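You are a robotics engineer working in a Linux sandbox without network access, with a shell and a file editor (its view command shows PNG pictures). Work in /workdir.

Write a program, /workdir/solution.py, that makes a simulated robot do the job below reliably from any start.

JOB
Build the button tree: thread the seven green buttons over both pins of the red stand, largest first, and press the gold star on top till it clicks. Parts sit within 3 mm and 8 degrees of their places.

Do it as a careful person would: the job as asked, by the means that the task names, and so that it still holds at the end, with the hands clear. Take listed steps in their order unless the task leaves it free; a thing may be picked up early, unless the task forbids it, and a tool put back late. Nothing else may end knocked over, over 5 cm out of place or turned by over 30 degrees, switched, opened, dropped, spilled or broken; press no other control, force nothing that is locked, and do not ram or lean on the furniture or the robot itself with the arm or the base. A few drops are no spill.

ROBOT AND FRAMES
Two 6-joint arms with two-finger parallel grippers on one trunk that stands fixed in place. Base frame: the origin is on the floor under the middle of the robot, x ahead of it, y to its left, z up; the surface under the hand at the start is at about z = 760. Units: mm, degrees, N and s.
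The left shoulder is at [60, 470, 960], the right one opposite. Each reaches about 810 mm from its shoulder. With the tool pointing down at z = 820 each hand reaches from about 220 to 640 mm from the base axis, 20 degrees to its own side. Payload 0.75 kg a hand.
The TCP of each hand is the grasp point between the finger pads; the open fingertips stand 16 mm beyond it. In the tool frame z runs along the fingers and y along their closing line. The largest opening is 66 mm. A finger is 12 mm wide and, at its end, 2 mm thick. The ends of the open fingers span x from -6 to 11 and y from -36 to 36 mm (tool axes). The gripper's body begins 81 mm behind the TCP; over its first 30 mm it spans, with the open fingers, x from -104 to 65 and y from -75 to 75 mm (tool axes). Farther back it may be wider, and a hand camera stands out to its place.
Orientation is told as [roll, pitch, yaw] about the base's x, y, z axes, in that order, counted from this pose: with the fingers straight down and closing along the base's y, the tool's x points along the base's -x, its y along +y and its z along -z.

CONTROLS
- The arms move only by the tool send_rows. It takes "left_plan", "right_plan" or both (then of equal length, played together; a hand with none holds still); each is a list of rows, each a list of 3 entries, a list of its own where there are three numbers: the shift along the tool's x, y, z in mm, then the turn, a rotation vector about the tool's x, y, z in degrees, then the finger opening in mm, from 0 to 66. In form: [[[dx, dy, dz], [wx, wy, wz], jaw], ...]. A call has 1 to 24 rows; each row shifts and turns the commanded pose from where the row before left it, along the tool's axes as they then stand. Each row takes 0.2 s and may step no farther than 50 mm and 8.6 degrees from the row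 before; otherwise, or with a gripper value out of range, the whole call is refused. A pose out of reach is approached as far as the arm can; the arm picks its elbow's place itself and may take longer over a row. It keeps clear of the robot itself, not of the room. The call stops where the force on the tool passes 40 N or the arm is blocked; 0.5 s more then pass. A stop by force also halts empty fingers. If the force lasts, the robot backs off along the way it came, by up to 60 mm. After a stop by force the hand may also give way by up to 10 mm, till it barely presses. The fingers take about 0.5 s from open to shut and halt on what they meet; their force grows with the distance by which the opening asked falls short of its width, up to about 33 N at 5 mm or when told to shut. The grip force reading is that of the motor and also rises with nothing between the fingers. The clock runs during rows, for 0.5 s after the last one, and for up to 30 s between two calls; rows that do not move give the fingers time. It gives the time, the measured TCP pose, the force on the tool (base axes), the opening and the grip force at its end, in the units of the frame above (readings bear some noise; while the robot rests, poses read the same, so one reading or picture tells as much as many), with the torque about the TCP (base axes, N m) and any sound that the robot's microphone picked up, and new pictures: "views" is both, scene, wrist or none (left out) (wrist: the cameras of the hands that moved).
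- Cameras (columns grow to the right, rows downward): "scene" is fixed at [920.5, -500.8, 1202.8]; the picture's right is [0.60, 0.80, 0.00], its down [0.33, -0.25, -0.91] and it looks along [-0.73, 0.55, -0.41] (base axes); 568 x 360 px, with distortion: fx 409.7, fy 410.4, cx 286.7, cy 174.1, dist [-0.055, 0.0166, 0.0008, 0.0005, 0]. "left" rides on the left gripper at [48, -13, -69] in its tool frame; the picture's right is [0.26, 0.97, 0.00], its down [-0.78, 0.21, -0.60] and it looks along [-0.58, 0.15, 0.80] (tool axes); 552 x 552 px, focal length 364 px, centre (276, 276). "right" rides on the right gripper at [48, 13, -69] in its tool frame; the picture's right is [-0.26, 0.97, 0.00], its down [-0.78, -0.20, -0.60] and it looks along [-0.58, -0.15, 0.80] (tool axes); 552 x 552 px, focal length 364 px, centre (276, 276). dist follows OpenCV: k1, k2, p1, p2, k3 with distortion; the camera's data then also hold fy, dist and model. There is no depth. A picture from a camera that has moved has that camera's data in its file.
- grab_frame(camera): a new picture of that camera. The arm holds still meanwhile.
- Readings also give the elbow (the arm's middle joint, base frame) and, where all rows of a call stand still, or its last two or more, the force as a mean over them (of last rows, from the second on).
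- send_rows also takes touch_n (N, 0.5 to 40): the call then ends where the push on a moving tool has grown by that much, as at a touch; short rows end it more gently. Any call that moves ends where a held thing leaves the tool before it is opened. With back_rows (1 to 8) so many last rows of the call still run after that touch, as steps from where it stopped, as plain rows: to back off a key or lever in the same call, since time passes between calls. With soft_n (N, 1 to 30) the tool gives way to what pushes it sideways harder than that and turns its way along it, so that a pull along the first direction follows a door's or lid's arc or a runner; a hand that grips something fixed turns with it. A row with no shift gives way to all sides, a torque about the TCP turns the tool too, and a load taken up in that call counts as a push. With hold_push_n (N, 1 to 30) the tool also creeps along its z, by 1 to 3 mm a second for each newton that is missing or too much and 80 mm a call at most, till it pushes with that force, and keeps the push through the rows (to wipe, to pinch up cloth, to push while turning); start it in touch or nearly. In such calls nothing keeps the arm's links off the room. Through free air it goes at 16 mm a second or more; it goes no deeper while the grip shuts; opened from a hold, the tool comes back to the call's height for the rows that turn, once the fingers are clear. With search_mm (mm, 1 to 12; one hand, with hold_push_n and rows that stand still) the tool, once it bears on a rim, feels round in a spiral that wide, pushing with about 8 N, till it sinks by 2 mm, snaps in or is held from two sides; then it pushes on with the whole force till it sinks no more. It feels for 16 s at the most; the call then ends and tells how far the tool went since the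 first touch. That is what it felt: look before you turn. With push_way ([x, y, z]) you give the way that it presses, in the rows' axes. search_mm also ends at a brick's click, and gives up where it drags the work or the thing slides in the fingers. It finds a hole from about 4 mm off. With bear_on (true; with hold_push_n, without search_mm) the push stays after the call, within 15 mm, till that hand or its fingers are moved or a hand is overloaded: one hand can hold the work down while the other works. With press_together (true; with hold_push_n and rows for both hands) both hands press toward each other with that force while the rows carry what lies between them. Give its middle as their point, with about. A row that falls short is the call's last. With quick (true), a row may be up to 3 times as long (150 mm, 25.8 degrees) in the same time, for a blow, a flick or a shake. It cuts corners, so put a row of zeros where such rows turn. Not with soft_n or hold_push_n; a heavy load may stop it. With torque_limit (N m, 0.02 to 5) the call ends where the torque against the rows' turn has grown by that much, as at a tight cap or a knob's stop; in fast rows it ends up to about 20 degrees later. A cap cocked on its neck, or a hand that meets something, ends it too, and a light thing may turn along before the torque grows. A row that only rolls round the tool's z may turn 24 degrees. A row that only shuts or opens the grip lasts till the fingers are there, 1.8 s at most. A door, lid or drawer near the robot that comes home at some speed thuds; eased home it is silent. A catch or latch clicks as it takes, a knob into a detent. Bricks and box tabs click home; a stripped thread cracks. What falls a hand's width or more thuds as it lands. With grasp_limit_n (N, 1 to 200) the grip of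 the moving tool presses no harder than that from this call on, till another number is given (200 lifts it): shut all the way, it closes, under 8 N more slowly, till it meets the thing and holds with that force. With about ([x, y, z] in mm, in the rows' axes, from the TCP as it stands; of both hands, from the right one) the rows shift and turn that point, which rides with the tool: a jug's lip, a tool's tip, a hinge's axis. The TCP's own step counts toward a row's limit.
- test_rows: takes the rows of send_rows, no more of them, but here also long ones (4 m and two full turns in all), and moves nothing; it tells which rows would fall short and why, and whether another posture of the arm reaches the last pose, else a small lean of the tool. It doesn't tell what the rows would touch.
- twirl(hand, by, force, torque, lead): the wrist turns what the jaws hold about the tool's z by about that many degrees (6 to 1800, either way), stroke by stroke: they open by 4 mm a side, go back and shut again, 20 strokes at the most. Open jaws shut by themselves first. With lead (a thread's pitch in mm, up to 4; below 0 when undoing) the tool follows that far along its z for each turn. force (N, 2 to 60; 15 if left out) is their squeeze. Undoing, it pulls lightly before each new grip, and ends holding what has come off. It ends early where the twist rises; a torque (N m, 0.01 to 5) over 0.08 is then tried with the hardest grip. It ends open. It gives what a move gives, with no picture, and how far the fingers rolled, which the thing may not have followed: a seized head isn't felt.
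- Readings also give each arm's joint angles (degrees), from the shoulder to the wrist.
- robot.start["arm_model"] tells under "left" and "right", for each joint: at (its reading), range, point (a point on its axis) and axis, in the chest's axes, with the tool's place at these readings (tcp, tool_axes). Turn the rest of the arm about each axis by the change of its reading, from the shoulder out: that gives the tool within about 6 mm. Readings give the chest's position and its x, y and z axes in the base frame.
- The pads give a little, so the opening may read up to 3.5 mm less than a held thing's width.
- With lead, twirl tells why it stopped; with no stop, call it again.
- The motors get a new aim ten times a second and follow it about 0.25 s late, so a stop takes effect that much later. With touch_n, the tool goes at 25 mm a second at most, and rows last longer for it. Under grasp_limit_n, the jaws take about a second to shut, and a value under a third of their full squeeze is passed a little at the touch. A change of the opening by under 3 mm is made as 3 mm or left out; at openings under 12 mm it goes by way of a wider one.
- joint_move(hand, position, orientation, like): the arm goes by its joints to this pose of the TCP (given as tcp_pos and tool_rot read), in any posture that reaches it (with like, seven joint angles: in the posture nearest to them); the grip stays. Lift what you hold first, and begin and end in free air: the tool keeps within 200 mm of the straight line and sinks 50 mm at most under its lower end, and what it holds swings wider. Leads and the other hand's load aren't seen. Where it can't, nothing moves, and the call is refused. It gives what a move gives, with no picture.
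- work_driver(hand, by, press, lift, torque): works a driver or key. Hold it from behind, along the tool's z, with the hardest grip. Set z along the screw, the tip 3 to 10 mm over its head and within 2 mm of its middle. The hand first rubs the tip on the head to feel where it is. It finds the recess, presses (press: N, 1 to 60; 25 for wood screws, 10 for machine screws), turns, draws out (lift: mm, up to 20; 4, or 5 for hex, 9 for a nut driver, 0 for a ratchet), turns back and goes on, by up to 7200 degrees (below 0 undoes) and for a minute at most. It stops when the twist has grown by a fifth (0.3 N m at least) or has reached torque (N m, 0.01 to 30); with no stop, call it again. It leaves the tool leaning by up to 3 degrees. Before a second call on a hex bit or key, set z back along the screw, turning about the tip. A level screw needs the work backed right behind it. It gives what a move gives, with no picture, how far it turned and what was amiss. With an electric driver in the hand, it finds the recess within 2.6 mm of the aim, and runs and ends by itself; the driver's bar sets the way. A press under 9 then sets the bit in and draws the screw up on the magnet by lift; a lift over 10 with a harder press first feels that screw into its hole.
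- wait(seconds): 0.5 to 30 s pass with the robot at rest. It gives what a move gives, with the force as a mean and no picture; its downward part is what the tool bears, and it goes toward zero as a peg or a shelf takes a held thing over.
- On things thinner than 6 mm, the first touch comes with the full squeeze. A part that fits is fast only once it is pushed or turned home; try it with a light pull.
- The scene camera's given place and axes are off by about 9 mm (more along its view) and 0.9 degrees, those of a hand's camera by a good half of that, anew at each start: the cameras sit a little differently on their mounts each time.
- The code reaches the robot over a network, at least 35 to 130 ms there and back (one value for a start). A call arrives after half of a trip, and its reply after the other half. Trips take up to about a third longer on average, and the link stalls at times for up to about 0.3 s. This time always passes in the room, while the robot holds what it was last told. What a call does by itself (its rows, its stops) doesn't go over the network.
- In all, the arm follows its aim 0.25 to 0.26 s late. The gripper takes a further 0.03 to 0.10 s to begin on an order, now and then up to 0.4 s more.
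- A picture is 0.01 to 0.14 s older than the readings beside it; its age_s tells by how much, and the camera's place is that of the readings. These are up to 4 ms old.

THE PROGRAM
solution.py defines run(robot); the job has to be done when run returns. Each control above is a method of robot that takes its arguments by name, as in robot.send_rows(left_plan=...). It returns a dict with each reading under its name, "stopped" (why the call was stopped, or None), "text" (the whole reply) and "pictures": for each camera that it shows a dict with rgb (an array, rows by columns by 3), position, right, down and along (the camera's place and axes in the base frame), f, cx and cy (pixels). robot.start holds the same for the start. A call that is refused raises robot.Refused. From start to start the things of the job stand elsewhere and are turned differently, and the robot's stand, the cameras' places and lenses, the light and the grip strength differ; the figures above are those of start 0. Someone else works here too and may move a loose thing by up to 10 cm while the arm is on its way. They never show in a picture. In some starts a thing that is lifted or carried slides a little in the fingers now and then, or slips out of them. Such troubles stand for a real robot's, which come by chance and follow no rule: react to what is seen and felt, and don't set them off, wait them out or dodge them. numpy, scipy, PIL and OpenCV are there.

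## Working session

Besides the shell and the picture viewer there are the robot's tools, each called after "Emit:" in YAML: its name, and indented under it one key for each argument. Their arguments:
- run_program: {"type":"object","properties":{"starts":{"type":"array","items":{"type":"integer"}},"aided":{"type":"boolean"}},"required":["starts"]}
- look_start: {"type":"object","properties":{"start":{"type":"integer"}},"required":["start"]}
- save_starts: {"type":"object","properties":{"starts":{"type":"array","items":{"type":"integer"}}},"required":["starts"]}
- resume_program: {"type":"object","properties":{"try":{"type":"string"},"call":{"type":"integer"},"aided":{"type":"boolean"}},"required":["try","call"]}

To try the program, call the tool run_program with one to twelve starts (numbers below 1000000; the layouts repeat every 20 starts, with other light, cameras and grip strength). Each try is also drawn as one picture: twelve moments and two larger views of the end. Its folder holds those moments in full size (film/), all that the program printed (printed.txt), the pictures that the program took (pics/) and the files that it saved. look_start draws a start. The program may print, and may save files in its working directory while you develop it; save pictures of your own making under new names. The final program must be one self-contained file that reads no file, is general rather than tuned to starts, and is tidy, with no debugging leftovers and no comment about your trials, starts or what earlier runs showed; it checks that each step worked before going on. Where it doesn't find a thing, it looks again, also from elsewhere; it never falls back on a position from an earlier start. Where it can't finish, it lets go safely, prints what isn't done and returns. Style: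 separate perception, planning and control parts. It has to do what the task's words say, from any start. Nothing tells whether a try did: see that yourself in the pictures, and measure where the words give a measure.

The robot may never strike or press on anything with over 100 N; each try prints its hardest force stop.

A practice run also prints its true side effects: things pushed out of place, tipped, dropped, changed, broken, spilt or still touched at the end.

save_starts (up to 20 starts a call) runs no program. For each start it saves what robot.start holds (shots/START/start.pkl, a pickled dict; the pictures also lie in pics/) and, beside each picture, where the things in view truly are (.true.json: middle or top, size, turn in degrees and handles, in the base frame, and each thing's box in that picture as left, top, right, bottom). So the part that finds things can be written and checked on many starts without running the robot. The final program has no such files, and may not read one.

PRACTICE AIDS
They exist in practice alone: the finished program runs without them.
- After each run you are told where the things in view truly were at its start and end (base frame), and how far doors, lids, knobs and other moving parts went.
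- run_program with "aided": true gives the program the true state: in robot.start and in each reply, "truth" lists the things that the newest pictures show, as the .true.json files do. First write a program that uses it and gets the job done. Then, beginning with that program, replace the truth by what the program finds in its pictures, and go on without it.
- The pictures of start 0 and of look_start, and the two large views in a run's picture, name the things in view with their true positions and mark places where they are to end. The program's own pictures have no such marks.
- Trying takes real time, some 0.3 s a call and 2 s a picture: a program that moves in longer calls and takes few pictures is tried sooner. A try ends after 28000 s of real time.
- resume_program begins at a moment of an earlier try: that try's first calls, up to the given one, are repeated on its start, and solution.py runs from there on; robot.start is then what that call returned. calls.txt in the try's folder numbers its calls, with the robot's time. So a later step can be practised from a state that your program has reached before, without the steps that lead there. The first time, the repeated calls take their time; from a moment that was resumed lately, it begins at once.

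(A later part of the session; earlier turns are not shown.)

Emit:
run_program:
  starts: [0,12,9]
  aided: true

```text
start 0: the program ran to its end; ended at 212 s after 159 calls; force stops 0; side effects: none; picture: runs/006_start0/film.png
truly, at the start (base frame, mm): jumbo button middle [423.0, 32.0, 774.0], turned -89.0 degrees; jumbo button middle [544.0, -188.0, 771.0], turned 97.0 degrees; jumbo button middle [350.0, -37.0, 774.0], turned 111.0 degrees; jumbo button middle [375.0, -306.0, 774.0], turned -64.0 degrees; jumbo button middle [392.0, 180.0, 774.0], turned -129.0 degrees; jumbo button middle [533.0, -34.0, 773.0], turned 106.0 degrees; jumbo button middle [342.0, -95.0, 774.0], turned -166.0 degrees; star topper middle [350.0, -178.0, 779.0], turned -154.0 degrees; tree stand middle [465.0, -100.0, 842.0], turned -90.0 degrees; button tree board middle [425.0, -100.0, 769.0], turned -90.0 degrees
truly, at the end (base frame, mm): jumbo button middle [423.0, 32.0, 774.0], turned -89.0 degrees; jumbo button middle [544.0, -188.0, 771.0], turned 97.0 degrees; jumbo button middle [350.0, -37.0, 774.0], turned 111.0 degrees; jumbo button middle [375.0, -306.0, 774.0], turned -64.0 degrees; jumbo button middle [392.0, 180.0, 774.0], turned -129.0 degrees; jumbo button middle [533.0, -34.0, 773.0], turned 106.0 degrees; jumbo button middle [342.0, -95.0, 774.0], turned -166.0 degrees; star topper middle [350.0, -178.0, 779.0], turned -154.0 degrees; tree stand middle [465.0, -100.0, 842.0], turned -90.0 degrees; button tree board middle [425.0, -100.0, 769.0], turned -90.0 degrees; paper top hat middle [681.0, -99.0, 764.0], turned -3.0 degrees; white card scrap middle [695.0, -99.0, 762.0], its own corners [[665.0, -36.0, 762.0],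 [660.0, -163.0, 762.0], [733.0, -162.0, 762.0], [731.0, -35.0, 762.0]], 100% lying open; foam square sheet middle [639.0, 80.0, 763.0], turned -73.0 degrees; grid mat middle [752.0, -100.0, 761.0], turned -90.0 degrees; clear tape runner cap middle [728.0, 19.0, 768.0], turned 46.0 degrees; large snowman button middle [793.0, -25.0, 764.0], turned -154.0 degrees
th': [{'name': 'jumbo button', 'centre': [423.0, 32.0, 774.0], 'size': [58.0, 58.0, 10.0], 'yaw': -89.0, 'tilt': 0, 'foot_top_z': [769.0, 779.0]}, {'name': 'jumbo button', 'centre': [544.0, -188.0, 771.0], 'size': [52.0, 52.0, 10.0], 'yaw': 97.0, 'tilt': 13, 'foot_top_z': [759.0, 782.0]}, {'name': 'jumbo button', 'centre': [350.0, -37.0, 774.0], 'size': [46.0, 46.0, 10.0], 'yaw': 111.0, 'tilt': 0, 'foot_top_z': [769.0, 779.0]}, {'name': 'jumbo button', 'centre': [375.0, -306.0, 774.0], 'size': [40.0, 40.0, 10.0], 'yaw': -64.0, 'tilt': 0, 'foot_top_z': [769.0, 779.0]}, {'name': 'jumbo button', 'centre': [392.0, 180.0, 774.0], 'size': [35.0, 35.0, 10.0], 'yaw': -129.0, 'tilt': 0, 'foot_top_z': [769.0, 779.0]}, {'name': 'jumbo button', 'centre': [533.0, -34.0, 773.0], 'size': [30.0, 30.0, 10.0], 'yaw': 106.0, 'tilt': 37, 'foot_top_z': [757.0, 789.0]}, {'name': 'jumbo button', 'centre': [342.0, -95.0, 774.0], 'size': [25.0, 25.0, 10.0], 'yaw': -166.0, 'tilt': 0, 'foot_top_z': [769.0, 779.0]}, {'name': 'star topper', 'centre': [350.0, -178.0, 779.0], 'size': [40.0, 24.0, 50.0], 'yaw': -154.0, 'tilt': 99, 'foot_top_z': [761.0, 796.0]}, {'name': 'tree stand', 'centre': [465.0, -100.0, 842.0], 'size': [68.0, 68.0, 146.0], 'yaw': -90.0, 'tilt': 0, 'foot_top_z': [769.0, 915.0]}, {'name': 'button tree board', 'centre': [425.0, -100.0, 769.0], 'size': [620.0, 210.0, 19.0], 'yaw': -90.0, 'tilt': 0, 'foot_top_z': [760.0, 779.0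]}, {'name': 'paper top hat', 'centre': [681.0, -99.0, 764.0], 'size': [26.0, 17.0, 3.0], 'yaw': -3.0, 'tilt': 180, 'foot_top_z': [762.0, 766.0]}, {'name': 'white card scrap', 'centre': [695.0, -99.0, 762.0], 'corners': [[733.0, -162.0, 762.0], [731.0, -35.0, 762.0], [665.0, -36.0, 762.0], [660.0, -163.0, 762.0]], 'top_z': 762.0, 'own_corners': [[665.0, -36.0, 762.0], [660.0, -163.0, 762.0], [733.0, -162.0, 762.0], [731.0, -35.0, 762.0]], 'lies_open': 1.0}, {'name': 'foam square sheet', 'centre': [639.0, 80.0, 763.0], 'size': [77.0, 66.0, 2.0], 'yaw': -73.0, 'tilt': 2, 'foot_top_z': [760.0, 765.0]}, {'name': 'grid mat', 'centre': [752.0, -100.0, 761.0], 'size': [330.0, 330.0, 2.0], 'yaw': -90.0, 'tilt': 0, 'foot_top_z': [760.0, 762.0]}, {'name': 'clear tape runner cap', 'centre': [728.0, 19.0, 768.0], 'size': [12.0, 19.0, 34.0], 'yaw': 46.0, 'tilt': 90, 'foot_top_z': [762.0, 774.0]}, {'name': 'large snowman button', 'centre': [793.0, -25.0, 764.0], 'size': [25.0, 25.0, 2.0], 'yaw': -154.0, 'tilt': 0, 'foot_top_z': [763.0, 765.0]}], 'pictures': {}}

start 12: the program ran to its end; ended at 194 s after 139 calls; force stops 0; side effects: none; picture: runs/006_start12/film.png
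truly, at the start (base frame, mm): jumbo button middle [363.0, -235.0, 772.0], turned 22.0 degrees; jumbo button middle [425.0, 228.0, 774.0], turned -115.0 degrees; jumbo button middle [439.0, 140.0, 774.0], turned 40.0 degrees; jumbo button middle [361.0, -21.0, 771.0], turned -124.0 degrees; jumbo button middle [383.0, -118.0, 774.0], turned 113.0 degrees; jumbo button middle [445.0, -4.0, 774.0], turned -130.0 degrees; jumbo button middle [362.0, 201.0, 770.0], turned -92.0 degrees; star topper middle [434.0, -179.0, 779.0], turned -136.0 degrees; tree stand middle [515.0, 50.0, 842.0], turned -90.0 degrees; button tree board middle [475.0, 50.0, 769.0], turned -90.0 degrees
truly, at the end (base frame, mm): jumbo button middle [363.0, -235.0, 772.0], turned 22.0 degrees; jumbo button middle [425.0, 228.0, 774.0], turned -115.0 degrees; jumbo button middle [439.0, 140.0, 774.0], turned 40.0 degrees; jumbo button middle [361.0, -21.0, 771.0], turned -124.0 degrees; jumbo button middle [383.0, -118.0, 774.0], turned 113.0 degrees; jumbo button middle [445.0, -4.0, 774.0], turned -130.0 degrees; jumbo button middle [362.0, 201.0, 770.0], turned -92.0 degrees; star topper middle [434.0, -179.0, 779.0], turned -136.0 degrees; tree stand middle [515.0, 50.0, 842.0], turned -90.0 degrees; button tree board middle [475.0, 50.0, 769.0], turned -90.0 degrees; paper top hat middle [731.0, 52.0, 764.0], turned -3.0 degrees; foam square backing paper middle [675.0, 203.0, 765.0], turned -73.0 degrees; foam square backing paper middle [685.0, 193.0, 765.0], turned -73.0 degrees; foam square backing paper middle [683.0, 199.0, 765.0], turned -73.0 degrees; foam square backing paper middle [673.0, 209.0, 765.0], turned -73.0 degrees; foam square backing paper middle [681.0, 205.0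, 765.0], turned -73.0 degrees
 -1.1 ] [-0.72  1.  ] [ 0.19 -0.48 -0.26 -0.48 -0.44  0.19]
{'stopped': None, 'text': 'every row is in reach', 'every row is in reach': '', 'truth': [{'name': 'jumbo button', 'centre': [363.0, -235.0, 772.0], 'size': [58.0, 58.0, 10.0], 'yaw': 22.0, 'tilt': 15, 'foot_top_z': [758.0, 787.0]}, {'name': 'jumbo button', 'centre': [425.0, 228.0, 774.0], 'size': [52.0, 52.0, 10.0], 'yaw': -115.0, 'tilt': 0, 'foot_top_z': [769.0, 779.0]}, {'name': 'jumbo button', 'centre': [439.0, 140.0, 774.0], 'size': [46.0, 46.0, 10.0], 'yaw': 40.0, 'tilt': 0, 'foot_top_z': [769.0, 779.0]}, {'name': 'jumbo button', 'centre': [361.0, -21.0, 771.0], 'size': [40.0, 40.0, 10.0], 'yaw': -124.0, 'tilt': 19, 'foot_top_z': [757.0, 785.0]}, {'name': 'jumbo button', 'centre': [383.0, -118.0, 774.0], 'size': [35.0, 35.0, 10.0], 'yaw': 113.0, 'tilt': 0, 'foot_top_z': [769.0, 779.0]}, {'name': 'jumbo button', 'centre': [445.0, -4.0, 774.0], 'size': [30.0, 30.0, 10.0], 'yaw': -130.0, 'tilt': 0, 'foot_top_z': [769.0, 779.0]}, {'name': 'jumbo button', 'centre': [362.0, 201.0, 770.0], 'size': [25.0, 25.0, 10.0], 'yaw': -92.0, 'tilt': 28, 'foot_top_z': [760.0, 781.0]}, {'name': 'star topper', 'centre': [434.0, -179.0, 779.0], 'size': [40.0, 24.0, 50.0], 'yaw': -136.0, 'tilt': 99, 'foot_top_z': [761.0, 796.0]}, {'name': 'tree stand', 'centre': [515.0, 50.0, 842.0], 'size': [68.0, 68.0, 146.0], 'yaw': -90.0, 'tilt': 0, 'foot_top_z': [769.0, 915.0]}, {'name': 'button tree board', 'centre': [475.0, 50.0, 769.0], 'size': [620.0, 210.0, 19.0], 'yaw': -90.0, 'tilt': 0, 'foot_top_z': [760.0, 779.0]}, {'name': 'paper top hat', 'centre': [731.0, 52.0, 764.0], 'size': [26.0, 17.0, 3.0], 'yaw': -3.0, 'tilt': 180, 'foot_top_z': [762.0, 766.0]}, {'name': 'foam square backing paper', 'centre':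 [675.0, 203.0, 765.0], 'size': [6.0, 6.0, 0.0], 'yaw': -73.0, 'tilt': 2, 'foot_top_z': [765.0, 765.0]}, {'name': 'foam square backing paper', 'centre': [685.0, 193.0, 765.0], 'size': [6.0, 6.0, 0.0], 'yaw': -73.0, 'tilt': 2, 'foot_top_z': [765.0, 765.0]}, {'name': 'foam square backing paper', 'centre': [683.0, 199.0, 765.0], 'size': [6.0, 6.0, 0.0], 'yaw': -73.0, 'tilt': 2, 'foot_top_z': [765.0, 765.0]}, {'name': 'foam square backing paper', 'centre': [673.0, 209.0, 765.0], 'size': [6.0, 6.0, 0.0], 'yaw': -73.0, 'tilt': 2, 'foot_top_z': [764.0, 765.0]}, {'name': 'foam square backing paper', 'centre': [681.0, 205.0, 765.0], 'size': [6.0, 6.0, 0.0], 'yaw': -73.0, 'tilt': 2, 'foot_top_z': [765.0, 765.0]}], 'pictures': {}}

start 9: the program ran to its end; ended at 215 s after 156 calls; force stops 0; side effects: none; picture: runs/006_start9/film.png
truly, at the start (base frame, mm): jumbo button middle [329.0, -111.0, 774.0], turned 80.0 degrees; jumbo button middle [391.0, 72.0, 774.0], turned -51.0 degrees; jumbo button middle [257.0, -21.0, 771.0], turned 49.0 degrees; jumbo button middle [290.0, -437.0, 774.0], turned 103.0 degrees; jumbo button middle [472.0, -2.0, 774.0], turned -164.0 degrees; jumbo button middle [407.0, -368.0, 774.0], turned -31.0 degrees; jumbo button middle [353.0, 153.0, 774.0], turned -76.0 degrees; star topper middle [492.0, -78.0, 775.0], turned 74.0 degrees; tree stand middle [415.0, -150.0, 842.0], turned -90.0 degrees; button tree board middle [375.0, -150.0, 769.0], turned -90.0 degrees; foam square sheet middle [589.0, 30.0, 763.0], turned -73.0 degrees; paper top hat middle [631.0, -149.0, 764.0], turned -3.0 degrees; white card scrap middle [645.0, -149.0, 762.0], its own corners [[614.0, -86.0, 762.0], [610.0, -213.0, 762.0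], [683.0, -212.0, 762.0], [681.0, -85.0, 762.0]], 100% lying open; clear tape runner cap middle [678.0, -31.0, 768.0], turned 46.0 degrees
truly, at the end (base frame, mm): jumbo button middle [329.0, -111.0, 774.0], turned 80.0 degrees; jumbo button middle [391.0, 72.0, 774.0], turned -51.0 degrees; jumbo button middle [257.0, -21.0, 771.0], turned 49.0 degrees; jumbo button middle [290.0, -437.0, 774.0], turned 103.0 degrees; jumbo button middle [472.0, -2.0, 774.0], turned -164.0 degrees; jumbo button middle [407.0, -368.0, 774.0], turned -31.0 degrees; jumbo button middle [353.0, 153.0, 774.0], turned -76.0 degrees; star topper middle [492.0, -78.0, 775.0], turned 74.0 degrees; tree stand middle [415.0, -150.0, 842.0], turned -90.0 degrees; button tree board middle [375.0, -150.0, 769.0], turned -90.0 degrees; paper top hat middle [631.0, -149.0, 764.0], turned -3.0 degrees; white card scrap middle [645.0, -149.0, 762.0], its own corners [[614.0, -86.0, 762.0], [610.0, -213.0, 762.0], [683.0, -212.0, 762.0], [681.0, -85.0, 762.0]], 100% lying open; foam square sheet middle [589.0, 30.0, 763.0], turned -73.0 degrees; clear tape runner cap middle [678.0, -31.0, 768.0], turned 46.0 degrees; grid mat middle [702.0, -150.0, 761.0], turned -90.0 degrees; red card front middle [595.0, 465.0, 760.0], turned -87.0 degrees
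", 'truth': [{'name': 'jumbo button', 'centre': [329.0, -111.0, 774.0], 'size': [58.0, 58.0, 10.0], 'yaw': 80.0, 'tilt': 0, 'foot_top_z': [769.0, 779.0]}, {'name': 'jumbo button', 'centre': [391.0, 72.0, 774.0], 'size': [52.0, 52.0, 10.0], 'yaw': -51.0, 'tilt': 0, 'foot_top_z': [769.0, 779.0]}, {'name': 'jumbo button', 'centre': [257.0, -21.0, 771.0], 'size': [46.0, 46.0, 10.0], 'yaw': 49.0, 'tilt': 15, 'foot_top_z': [758.0, 784.0]}, {'name': 'jumbo button', 'centre': [290.0, -437.0, 774.0], 'size': [40.0, 40.0, 10.0], 'yaw': 103.0, 'tilt': 0, 'foot_top_z': [769.0, 779.0]}, {'name': 'jumbo button', 'centre': [472.0, -2.0, 774.0], 'size': [35.0, 35.0, 10.0], 'yaw': -164.0, 'tilt': 0, 'foot_top_z': [769.0, 779.0]}, {'name': 'jumbo button', 'centre': [407.0, -368.0, 774.0], 'size': [30.0, 30.0, 10.0], 'yaw': -31.0, 'tilt': 0, 'foot_top_z': [769.0, 779.0]}, {'name': 'jumbo button', 'centre': [353.0, 153.0, 774.0], 'size': [25.0, 25.0, 10.0], 'yaw': -76.0, 'tilt': 0, 'foot_top_z': [769.0, 779.0]}, {'name': 'star topper', 'centre': [492.0, -78.0, 775.0], 'size': [40.0, 24.0, 50.0], 'yaw': 74.0, 'tilt': 112, 'foot_top_z': [749.0, 800.0]}, {'name': 'tree stand', 'centre': [415.0, -150.0, 842.0], 'size': [68.0, 68.0, 146.0], 'yaw': -90.0, 'tilt': 0, 'foot_top_z': [769.0, 915.0]}, {'name': 'button tree board', 'centre': [375.0, -150.0, 769.0], 'size': [620.0, 210.0, 19.0], 'yaw': -90.0, 'tilt': 0, 'foot_top_z': [760.0, 779.0]}, {'name': 'paper top hat', 'centre': [631.0, -149.0, 764.0], 'size': [26.0, 17.0, 3.0], 'yaw': -3.0, 'tilt': 180, 'foot_top_z': [762.0, 766.0]}, {'name': 'white card scrap', 'centre': [645.0, -149.0, 762.0], 'corners': [[683.0, -212.0, 762.0], [681.0, -85.0, 762.0], [614.0, -86.0, 762.0], [610.0, -213.0, 762.0]], 'top_z': 762.0, 'own_corners': [[614.0, -86.0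, 762.0], [610.0, -213.0, 762.0], [683.0, -212.0, 762.0], [681.0, -85.0, 762.0]], 'lies_open': 1.0}, {'name': 'foam square sheet', 'centre': [589.0, 30.0, 763.0], 'size': [77.0, 66.0, 2.0], 'yaw': -73.0, 'tilt': 2, 'foot_top_z': [760.0, 765.0]}, {'name': 'clear tape runner cap', 'centre': [678.0, -31.0, 768.0], 'size': [12.0, 19.0, 34.0], 'yaw': 46.0, 'tilt': 90, 'foot_top_z': [762.0, 774.0]}, {'name': 'grid mat', 'centre': [702.0, -150.0, 761.0], 'size': [330.0, 330.0, 2.0], 'yaw': -90.0, 'tilt': 0, 'foot_top_z': [760.0, 762.0]}, {'name': 'red card front', 'centre': [595.0, 465.0, 760.0], 'size': [102.0, 133.0, 0.0], 'yaw': -87.0, 'tilt': 0, 'foot_top_z': [760.0, 760.0]}], 'pictures': {}}
```

```bash
cd /workdir; ls; ls src dev runs; wc -l src/*; for s in 0 12 9; do echo == $s; head -10 runs/006_start$s/printed.txt | cut -c1-220; done
```

```text
__pycache__
core.py
dev
pics
runs
shots
solution.py
src
start0
tab.py
dev:
__pycache__
a1.py
a2.py
a3.py
a4.py
a5.py
a6.py
a7.py
ba.py
ba12.txt
ba3.txt
build.sh
crops.py
fit1.py
geo.py
kin.py
m.png
mont.py
rec.py
stand.png
star.png
x1.py
xlib.py
zoom.py

runs:
002_start1
003_start0
004_start0
004_start12
004_start3
005_start0
005_start12
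006_start0
006_start12
006_start9

src:
10_base.py
20_models.py
30_vision.py
50_control.py
   94 src/10_base.py
  115 src/20_models.py
  306 src/30_vision.py
  160 src/50_control.py
  675 total
== 0
[-0.9  1.3 -0.7] [ 0.7 -0.6  0.6] 3 z 4.3 3.6 aim 2 0.07 [-0.19  0.13 -1.26] [-0.31  0.2 ] [ 0.08 -0.57 -0.18 -0.04 -0.15  0.12]
[ 3.3 -1.8  1.9] [ 0.4  0.8 -0.4] 5 z 5.1 2.8 aim 8 1.07 [1.21 0.   2.13] [ 0.03 -0.05] [-0.05 -0.51  0.13 -0.44 -0.02  0.24]
[-0.1  1.4 -0.5] [-0.1  1.4 -0.5] 2 z 1.9 0.6 aim 8 1.53 [-1.35 -0.65 -2.21] [ 0.41 -0.27] [ 0.07 -0.41 -0.12 -0.31  0.37  0.16]
[ 2.  -0.2  1.1] [-0.6 -0.4  0.6] 3 z 6.8 3.1 aim 8 0.79 [-0.13 -0.41 -2.09] [-0.32 -0.12] [-0.02 -0.5  -0.21 -0.24  0.16  0.09]
[-0.   0.2 -2. ] [-0.6 -0.9  0.3] 3 z 4.7 -0.0 aim 3 0.31 [-0.74 -0.78 -0.23] [-1.22 -0.41] [ 0.09 -0.46  0.05 -0.42  0.14  0.44]
[ 2.9 -1.1 -0.9] [-0.5 -0.4  0.2] 4 z 5.6 1.4 aim 8 0.82 [0.26 0.13 0.01] [-0.15 -0.39] [-0.03 -0.48 -0.3  -0.12  0.19  0.21]
[ 0.9  0.6 -1.8] [-0.6  0.3 -0.1] 4 z 3.5 3.1 aim 8 0.84 [-0.61  0.6  -1.81] [0.75 0.13] [ 0.07 -0.39 -0.57 -0.47  0.02  0.12]
[ 2.9 -2.2  0.4] [-0.2 -0.5 -1.2] 5 z 3.3 1.7 aim 8 2.34 [ 0.99 -0.19 -1.13] [1.23 0.06] [ 0.2  -0.44  0.22 -0.29  0.15  0.26]
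[3.9 1.6 4.3] [-0.7  0.7  0. ] 4 z 5.4 2.9 aim 6 0.18 [ 0.46 -0.73 -0.76] [0.67 0.08] [-0.   -0.34 -0.41 -0.01  0.18  0.03]
[ 0.6 -0.8 -1.8] [ 0.8 -0.2 -1.2] 3 z 2.4 1.3 aim 8 1.43 [ 0.21 -0.54 -1.8 ] [-0.47 -0.98] [-0.12 -0.72 -0.33 -0.18  0.4   0.13]
== 12
[ 0.3 -0.2 -0. ] [ 0.3 -0.2 -0. ] 2 z 8.2 2.6 aim 8 1.14 [-1.78  1.81 -1.21] [-0.54  0.78] [ 0.21 -0.57  0.88 -0.42 -0.18  0.24]
[-2.8 -3.6  1.2] [ 0.3  0.3 -0.4] 4 z 6.1 6.1 aim 0 0.13 [ 0.31 -0.73  1.99] [ 1.87 -1.3 ] [ 0.18 -0.36  0.15 -0.2  -0.7   0.13]
[2.4 1.4 0.5] [-0.7 -0.5  0.7] 5 z 7.4 7.4 aim 0 0.33 [-0.64  1.05 -0.72] [-0.57  0.7 ] [ 0.2  -0.59  0.01 -0.57 -0.19  0.25]
[-0.9  0.2  1.2] [-0.5 -0.2  0.3] 3 z 3.1 -1.6 aim 7 0.13 [-0.33  0.14  1.61] [-0.08 -0.62] [ 0.13 -0.78  1.02 -0.39 -0.1   0.49]
[ 3.6 -0.1  1.2] [ 0.8 -0.2 -0. ] 4 z 4.7 5.1 aim 4 0.34 [-0.41  0.48 -3.7 ] [-0.8   0.02] [ 0.16 -0.65 -0.28 -0.3  -0.42  0.17]
[1.4 0.8 0.3] [-1.1  0.6 -2.2] 5 z 8.2 4.1 aim 2 0.15 [ 0.09  0.77 -4.96] [ 0.37 -0.51] [ 0.1  -0.37  0.07 -0.53 -0.61  0.33]
[ 2.5  2.8 -1.5] [0.6 0.3 0.3] 5 z 10.8 7.0 aim 6 0.19 [-1.73  0.62 -3.13] [-0.72 -0.92] [ 0.12 -0.39  0.63 -0.3  -0.6   0.32]
[0.1 1.2 1.3] [0.4 0.5 1. ] 3 z 5.5 0.1 aim 8 1.45 [-0.14  0.17  0.12] [-1.05  0.78] [ 0.22 -0.43  0.38 -0.73 -0.31  0.28]
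[-2.9 -3.6  1.6] [-0.3  0.2 -1.5] 4 z 7.4 7.4 aim 0 0.06 [ 0.49 -0.83  3.93] [ 0.38 -0.44] [ 0.27 -0.14  0.74 -0.4  -0.74  0.17]
[4.  3.1 1.3] [-1.  -0.4 -0.1] 5 z 4.5 -2.0 aim 8 0.64 [-0.61  0.96 -1.1 ] [-0.72  1.  ] [ 0.19 -0.48 -0.26 -0.48 -0.44  0.19]
== 9
[-0.1 -0.3 -0.4] [-0.1 -0.3 -0.4] 2 z 3.7 1.7 aim 6 0.1 [-0.41 -0.54 -1.92] [ 0.21 -0.24] [ 0.39 -0.36 -0.08 -0.34  0.22  0.7 ]
[ 3.2 -1.9  3.2] [-0.3  0.  -0.6] 5 z 3.7 2.4 aim 1 0.33 [-0.38 -0.14  0.29] [0.31 0.05] [-0.26 -0.35  0.04 -0.11 -0.14 -0.32]
[-1.8  1.4 -1.9] [ 0.  -0.2 -0.3] 4 z 2.1 -1.0 aim 8 0.46 [-0.23  0.22  1.41] [0.19 0.01] [ 0.3  -0.21 -0.27 -0.35  0.13  0.26]
[1.3 0.9 0.1] [-0.5 -1.  -0.5] 3 z 5.6 2.7 aim 8 1.06 [-0.26  0.51  0.56] [-0.32  0.97] [ 0.17 -0.31 -0.3  -0.2   0.2   0.12]
[-1.7  0.1 -0.7] [ 0.9 -0.1 -0.2] 3 z 1.8 0.3 aim 8 0.48 [-0.23 -1.31 -3.71] [-0.59 -1.17] [ 0.3  -0.74 -0.02 -0.1   0.36  0.1 ]
[ 1.  -1.5 -1.5] [-0.  -0.2 -0.4] 3 z 5.6 2.8 aim 4 0.24 [-0.22  0.08 -0.76] [0.13 0.5 ] [ 0.03 -0.5  -0.01  0.12  0.23 -0.1 ]
[ 1.1 -1.5 -4.1] [ 0.7  0.3 -0.8] 5 z 7.3 3.2 aim 8 0.38 [-0.58 -0.46 -2.8 ] [ 0.02 -0.1 ] [-0.02 -0.81 -0.23 -0.09  0.28 -0.07]
[-0.8  0.1  2.6] [-0.2  0.6  0.1] 5 z 5.0 4.0 aim 4 0.23 [ 0.23 -0.47 -2.34] [0.5  0.41] [ 0.18 -0.76 -0.39 -0.23  0.38  0.12]
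[1.6 0.7 2.8] [-0.5  0.8 -0.5] 4 z 6.2 0.3 aim 8 0.39 [-0.72 -0.74 -1.74] [-0.31 -0.12] [ 0.05 -0.6  -0.26 -0.16  0.41  0.01]
[-0.9 -1.4 -3.7] [-0.2  0.6  3.1] 5 z 3.3 2.6 aim 6 0.33 [0.92 0.13 0.89] [-0.23  0.56] [-0.03 -0.78 -0.02 -0.14  0.31  0.23]
```

```bash
cd /workdir; cat src/10_base.py src/20_models.py
```

```text
"""Builds the button tree: seven buttons over the stand's two pins, then the star.

The motors' readings are steady but offset, so the program first calibrates both
arms and hand cameras against the stand and the fingertips. Each part is then
found, grasped, measured again in the hand, lined up over the pins and lowered.

Layout: geometry, models of the parts and the arm, perception, planning, control,
and the job itself. Lengths are in mm, angles in degrees, poses are 4 x 4 matrices.
"""
import itertools
from collections import namedtuple

import cv2
import numpy as np

# ------------------------------------------------------------------ geometry

UP = np.array([0.0, 0.0, 1.0])
TOOL_DOWN = np.diag([-1.0, 1.0, -1.0])


def rotation(vector):
    return cv2.Rodrigues(np.radians(np.asarray(vector, float)))[0]


def rotation_vector(matrix):
    return np.degrees(cv2.Rodrigues(np.ascontiguousarray(matrix))[0].ravel())


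def frame(position=(0, 0, 0), axes=np.eye(3)):
    pose = np.eye(4)
    pose[:3, :3], pose[:3, 3] = axes, position
    return pose


def inverse(pose):
    return frame(-pose[:3, :3].T @ pose[:3, 3], pose[:3, :3].T)


def transform(pose, points):
    return np.asarray(points, float) @ pose[:3, :3].T + pose[:3, 3]


def shifted(pose, shift):
    return frame(pose[:3, 3] + shift, pose[:3, :3])


def nudged(pose, step):
    """The pose shifted by step[:3] and turned in place by step[3:], in its parent's axes."""
    return frame(pose[:3, 3] + step[:3], rotation(step[3:6]) @ pose[:3, :3])


def difference(goal, pose):
    """The step that nudges pose onto goal."""
    return np.r_[goal[:3, 3] - pose[:3, 3], rotation_vector(goal[:3, :3] @ pose[:3, :3].T)]


def spun(pose, angle):
    """The pose turned about its own z axis."""
    return pose @ frame(axes=rotation(angle * UP))


def tool_axes(heading, lean):
    """A tool whose fingers point down, leaning out toward the heading; the camera is behind."""
    return rotation(heading * UP) @ rotation([0, -lean, 0]) @ TOOL_DOWN


def heading_of(vector):
    return np.degrees(np.arctan2(vector[1], vector[0]))


def slope_of(pose):
    """The angle between the pose's z axis and the vertical."""
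    return np.degrees(np.arccos(np.clip(pose[2, 2], -1, 1)))


def unit(vector):
    return vector / np.linalg.norm(vector, axis=-1, keepdims=True)


def robust_fit(residuals, start, spread, rounds=4, scale=0.5):
    """Gauss-Newton with Cauchy weights; spread is each unknown's prior width about zero."""
    values, spread = np.array(start, float), np.asarray(spread, float)
    for _ in range(rounds):
        errors = residuals(values)
        slopes = np.array([residuals(values + 1e-3 * axis) - errors
                           for axis in np.eye(len(values))]).T / 1e-3
        width = max(scale, 2 * np.median(np.abs(errors))) if len(errors) else scale
        weights = 1 / (width ** 2 + errors ** 2)
        normal = slopes.T @ (slopes * weights[:, None]) + np.diag(spread ** -2)
        values -= np.linalg.solve(normal, slopes.T @ (weights * errors) + values / spread ** 2)
    return values


# -------------------------------------------------------------------- models

SIDES = {'left': 1, 'right': -1}
TABLE_Z = 760.0
BOARD_THICKNESS = 9.0
BOARD_AREA = ((-145.0, 65.0), (-310.0, 310.0))    # x and y ranges in the stand's frame

# The stand's frame is at its foot, with the pins side by side along y.
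DISC_HEIGHT, DISC_RADIUS = 46.0, 29.5
TRUNK_HEIGHT, PIN_HEIGHT = 66.0, 146.0
PIN_OFFSET, PIN_RADIUS, PIN_TAPER = 5.5, 1.5, 3.0

# A button's frame is at its middle, with z through its face and the holes along y.
BUTTON_DIAMETERS = (58, 52, 46, 40, 35, 30, 25)
BUTTON_THICKNESS, BUTTON_FILLET, HOLE_RADIUS = 10.0, 1.5, 2.2

# The star's frame is under its hub, with z toward its top and the holes along y.
HUB_RADIUS, HUB_HEIGHT = 12.0, 13.0
STAR_MIDDLE, STAR_OUTER, STAR_INNER, STAR_THICKNESS = 29.0, 21.0, 9.5, 10.0

FULL_GAP = 66.0
FINGER_TIP_Z, FINGER_TIP_X = 16.0, (-1.8, 7.9)
FINGER_SECTIONS = [(16.0, -1.8, 7.9, 1.5), (-30.0, -8.0, 16.0, 20.0)]    # z, x from, x to, thickness


def ring(radius, z, y=0.0, count=48):
    angles = np.linspace(0, 2 * np.pi, count, endpoint=False)
    return np.c_[radius * np.cos(angles), y + radius * np.sin(angles), np.full(count, z)]


def button_solids(diameter):
    """Shapes are lists of convex solids, each given by its vertices."""
    radius, half = diameter / 2 - BUTTON_FILLET, BUTTON_THICKNESS / 2 - BUTTON_FILLET
    return [np.vstack([ring(radius + BUTTON_FILLET * np.cos(a), side * (half + BUTTON_FILLET * np.sin(a)))
                       for side in (-1, 1) for a in np.linspace(0, np.pi / 2, 4)])]


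def star_solids():
    angles = np.radians(np.arange(10) * 36)
    radii = np.tile([STAR_OUTER, STAR_INNER], 5)
    corners = np.c_[np.zeros(10), radii * np.sin(angles), STAR_MIDDLE + radii * np.cos(angles)]
    half = np.array([STAR_THICKNESS / 2, 0, 0])
    arms = [np.vstack([corners[[k - 1, k, k + 1]], [0, 0, STAR_MIDDLE]]) for k in range(0, 10, 2)]
    return ([np.vstack([arm - half, arm + half]) for arm in arms]
            + [np.vstack([ring(HUB_RADIUS, 0), ring(HUB_RADIUS, HUB_HEIGHT)])])


def disc_solids():
    return [ring(DISC_RADIUS, DISC_HEIGHT)]


def pin_solids():
    return [np.vstack([ring(PIN_RADIUS, TRUNK_HEIGHT, y, 16), ring(PIN_RADIUS, PIN_HEIGHT - PIN_TAPER, y, 16),
                       ring(0.3, PIN_HEIGHT, y, 16)]) for y in (-PIN_OFFSET, PIN_OFFSET)]


def finger_solids(gap):
    return [np.array([[x, side * (gap / 2 + y), z] for z, near, far, thickness in FINGER_SECTIONS
                      for x in (near, far) for y in (0, thickness)]) for side in (-1, 1)]


class Chain:
    """One arm's kinematics, from the robot's own description of its joints."""

    def __init__(self, start, side):
        model = start['arm_model'][side]
        self.used = [k for k, (low, high) in enumerate(model['range']) if high > low]
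        chest = frame(start['chest position'], rotation(rotation_vector(np.transpose(start['chest axes']))))
        self.home = np.array(model['at'])[self.used]
        self.limits = np.array(model['range'])[self.used]
        self.points = transform(chest, model['point'])[self.used]
        self.axes = unit(np.array(model['axis'])[self.used]) @ chest[:3, :3].T
        self.tool = chest @ frame(model['tcp'], rotation(rotation_vector(np.transpose(model['tool_axes']))))
        self.shoulder = self.points[1]
        self.hand_length = np.linalg.norm(self.tool[:3, 3] - self.points[4])
        self.span = sum(np.linalg.norm(self.points[a] - self.points[b]) for a, b in ((1, 2), (2, 4)))

    def solve_forward(self, angles):
        """The tool's pose, and the joints' points and axes."""
        turn, shift, points, axes = np.eye(3), np.zeros(3), [], []
        for point, axis, angle in zip(self.points, self.axes, angles - self.home):
            points.append(turn @ point + shift)
            axes.append(turn @ axis)
            turn = turn @ rotation(axis * angle)
            shift = points[-1] - turn @ point
        return frame(shift, turn) @ self.tool, np.array(points), np.array(axes)

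    def pose(self, angles):
        return self.solve_forward(angles)[0]

    def jacobian(self, angles):
        """The tool's pose, and its change in mm and degrees for a degree of each joint."""
        pose, points, axes = self.solve_forward(angles)
        return pose, np.vstack([np.radians(np.cross(axes, pose[:3, 3] - points)).T, axes.T])

    def wrist(self, pose):
        return pose[:3, 3] - self.hand_length * pose[:3, 2]

    def slack(self, pose):
        """How much farther the arm could stretch."""
        return self.span - np.linalg.norm(self.wrist(pose) - self.shoulder)

    def angles(self, goal, seed):
        """The joint angles nearest the seed that give the pose, or None."""
        angles = np.array(seed, float)
        for _ in range(40):
            pose, slopes = self.jacobian(angles)
            error = difference(goal, pose)
            if np.abs(error).max() < 2e-3:
                return angles
            step = np.linalg.solve(slopes.T @ slopes + 1e-4 * np.eye(6), slopes.T @ error)
            angles += step / max(1.0, np.abs(step).max() / 20)
        return None
```

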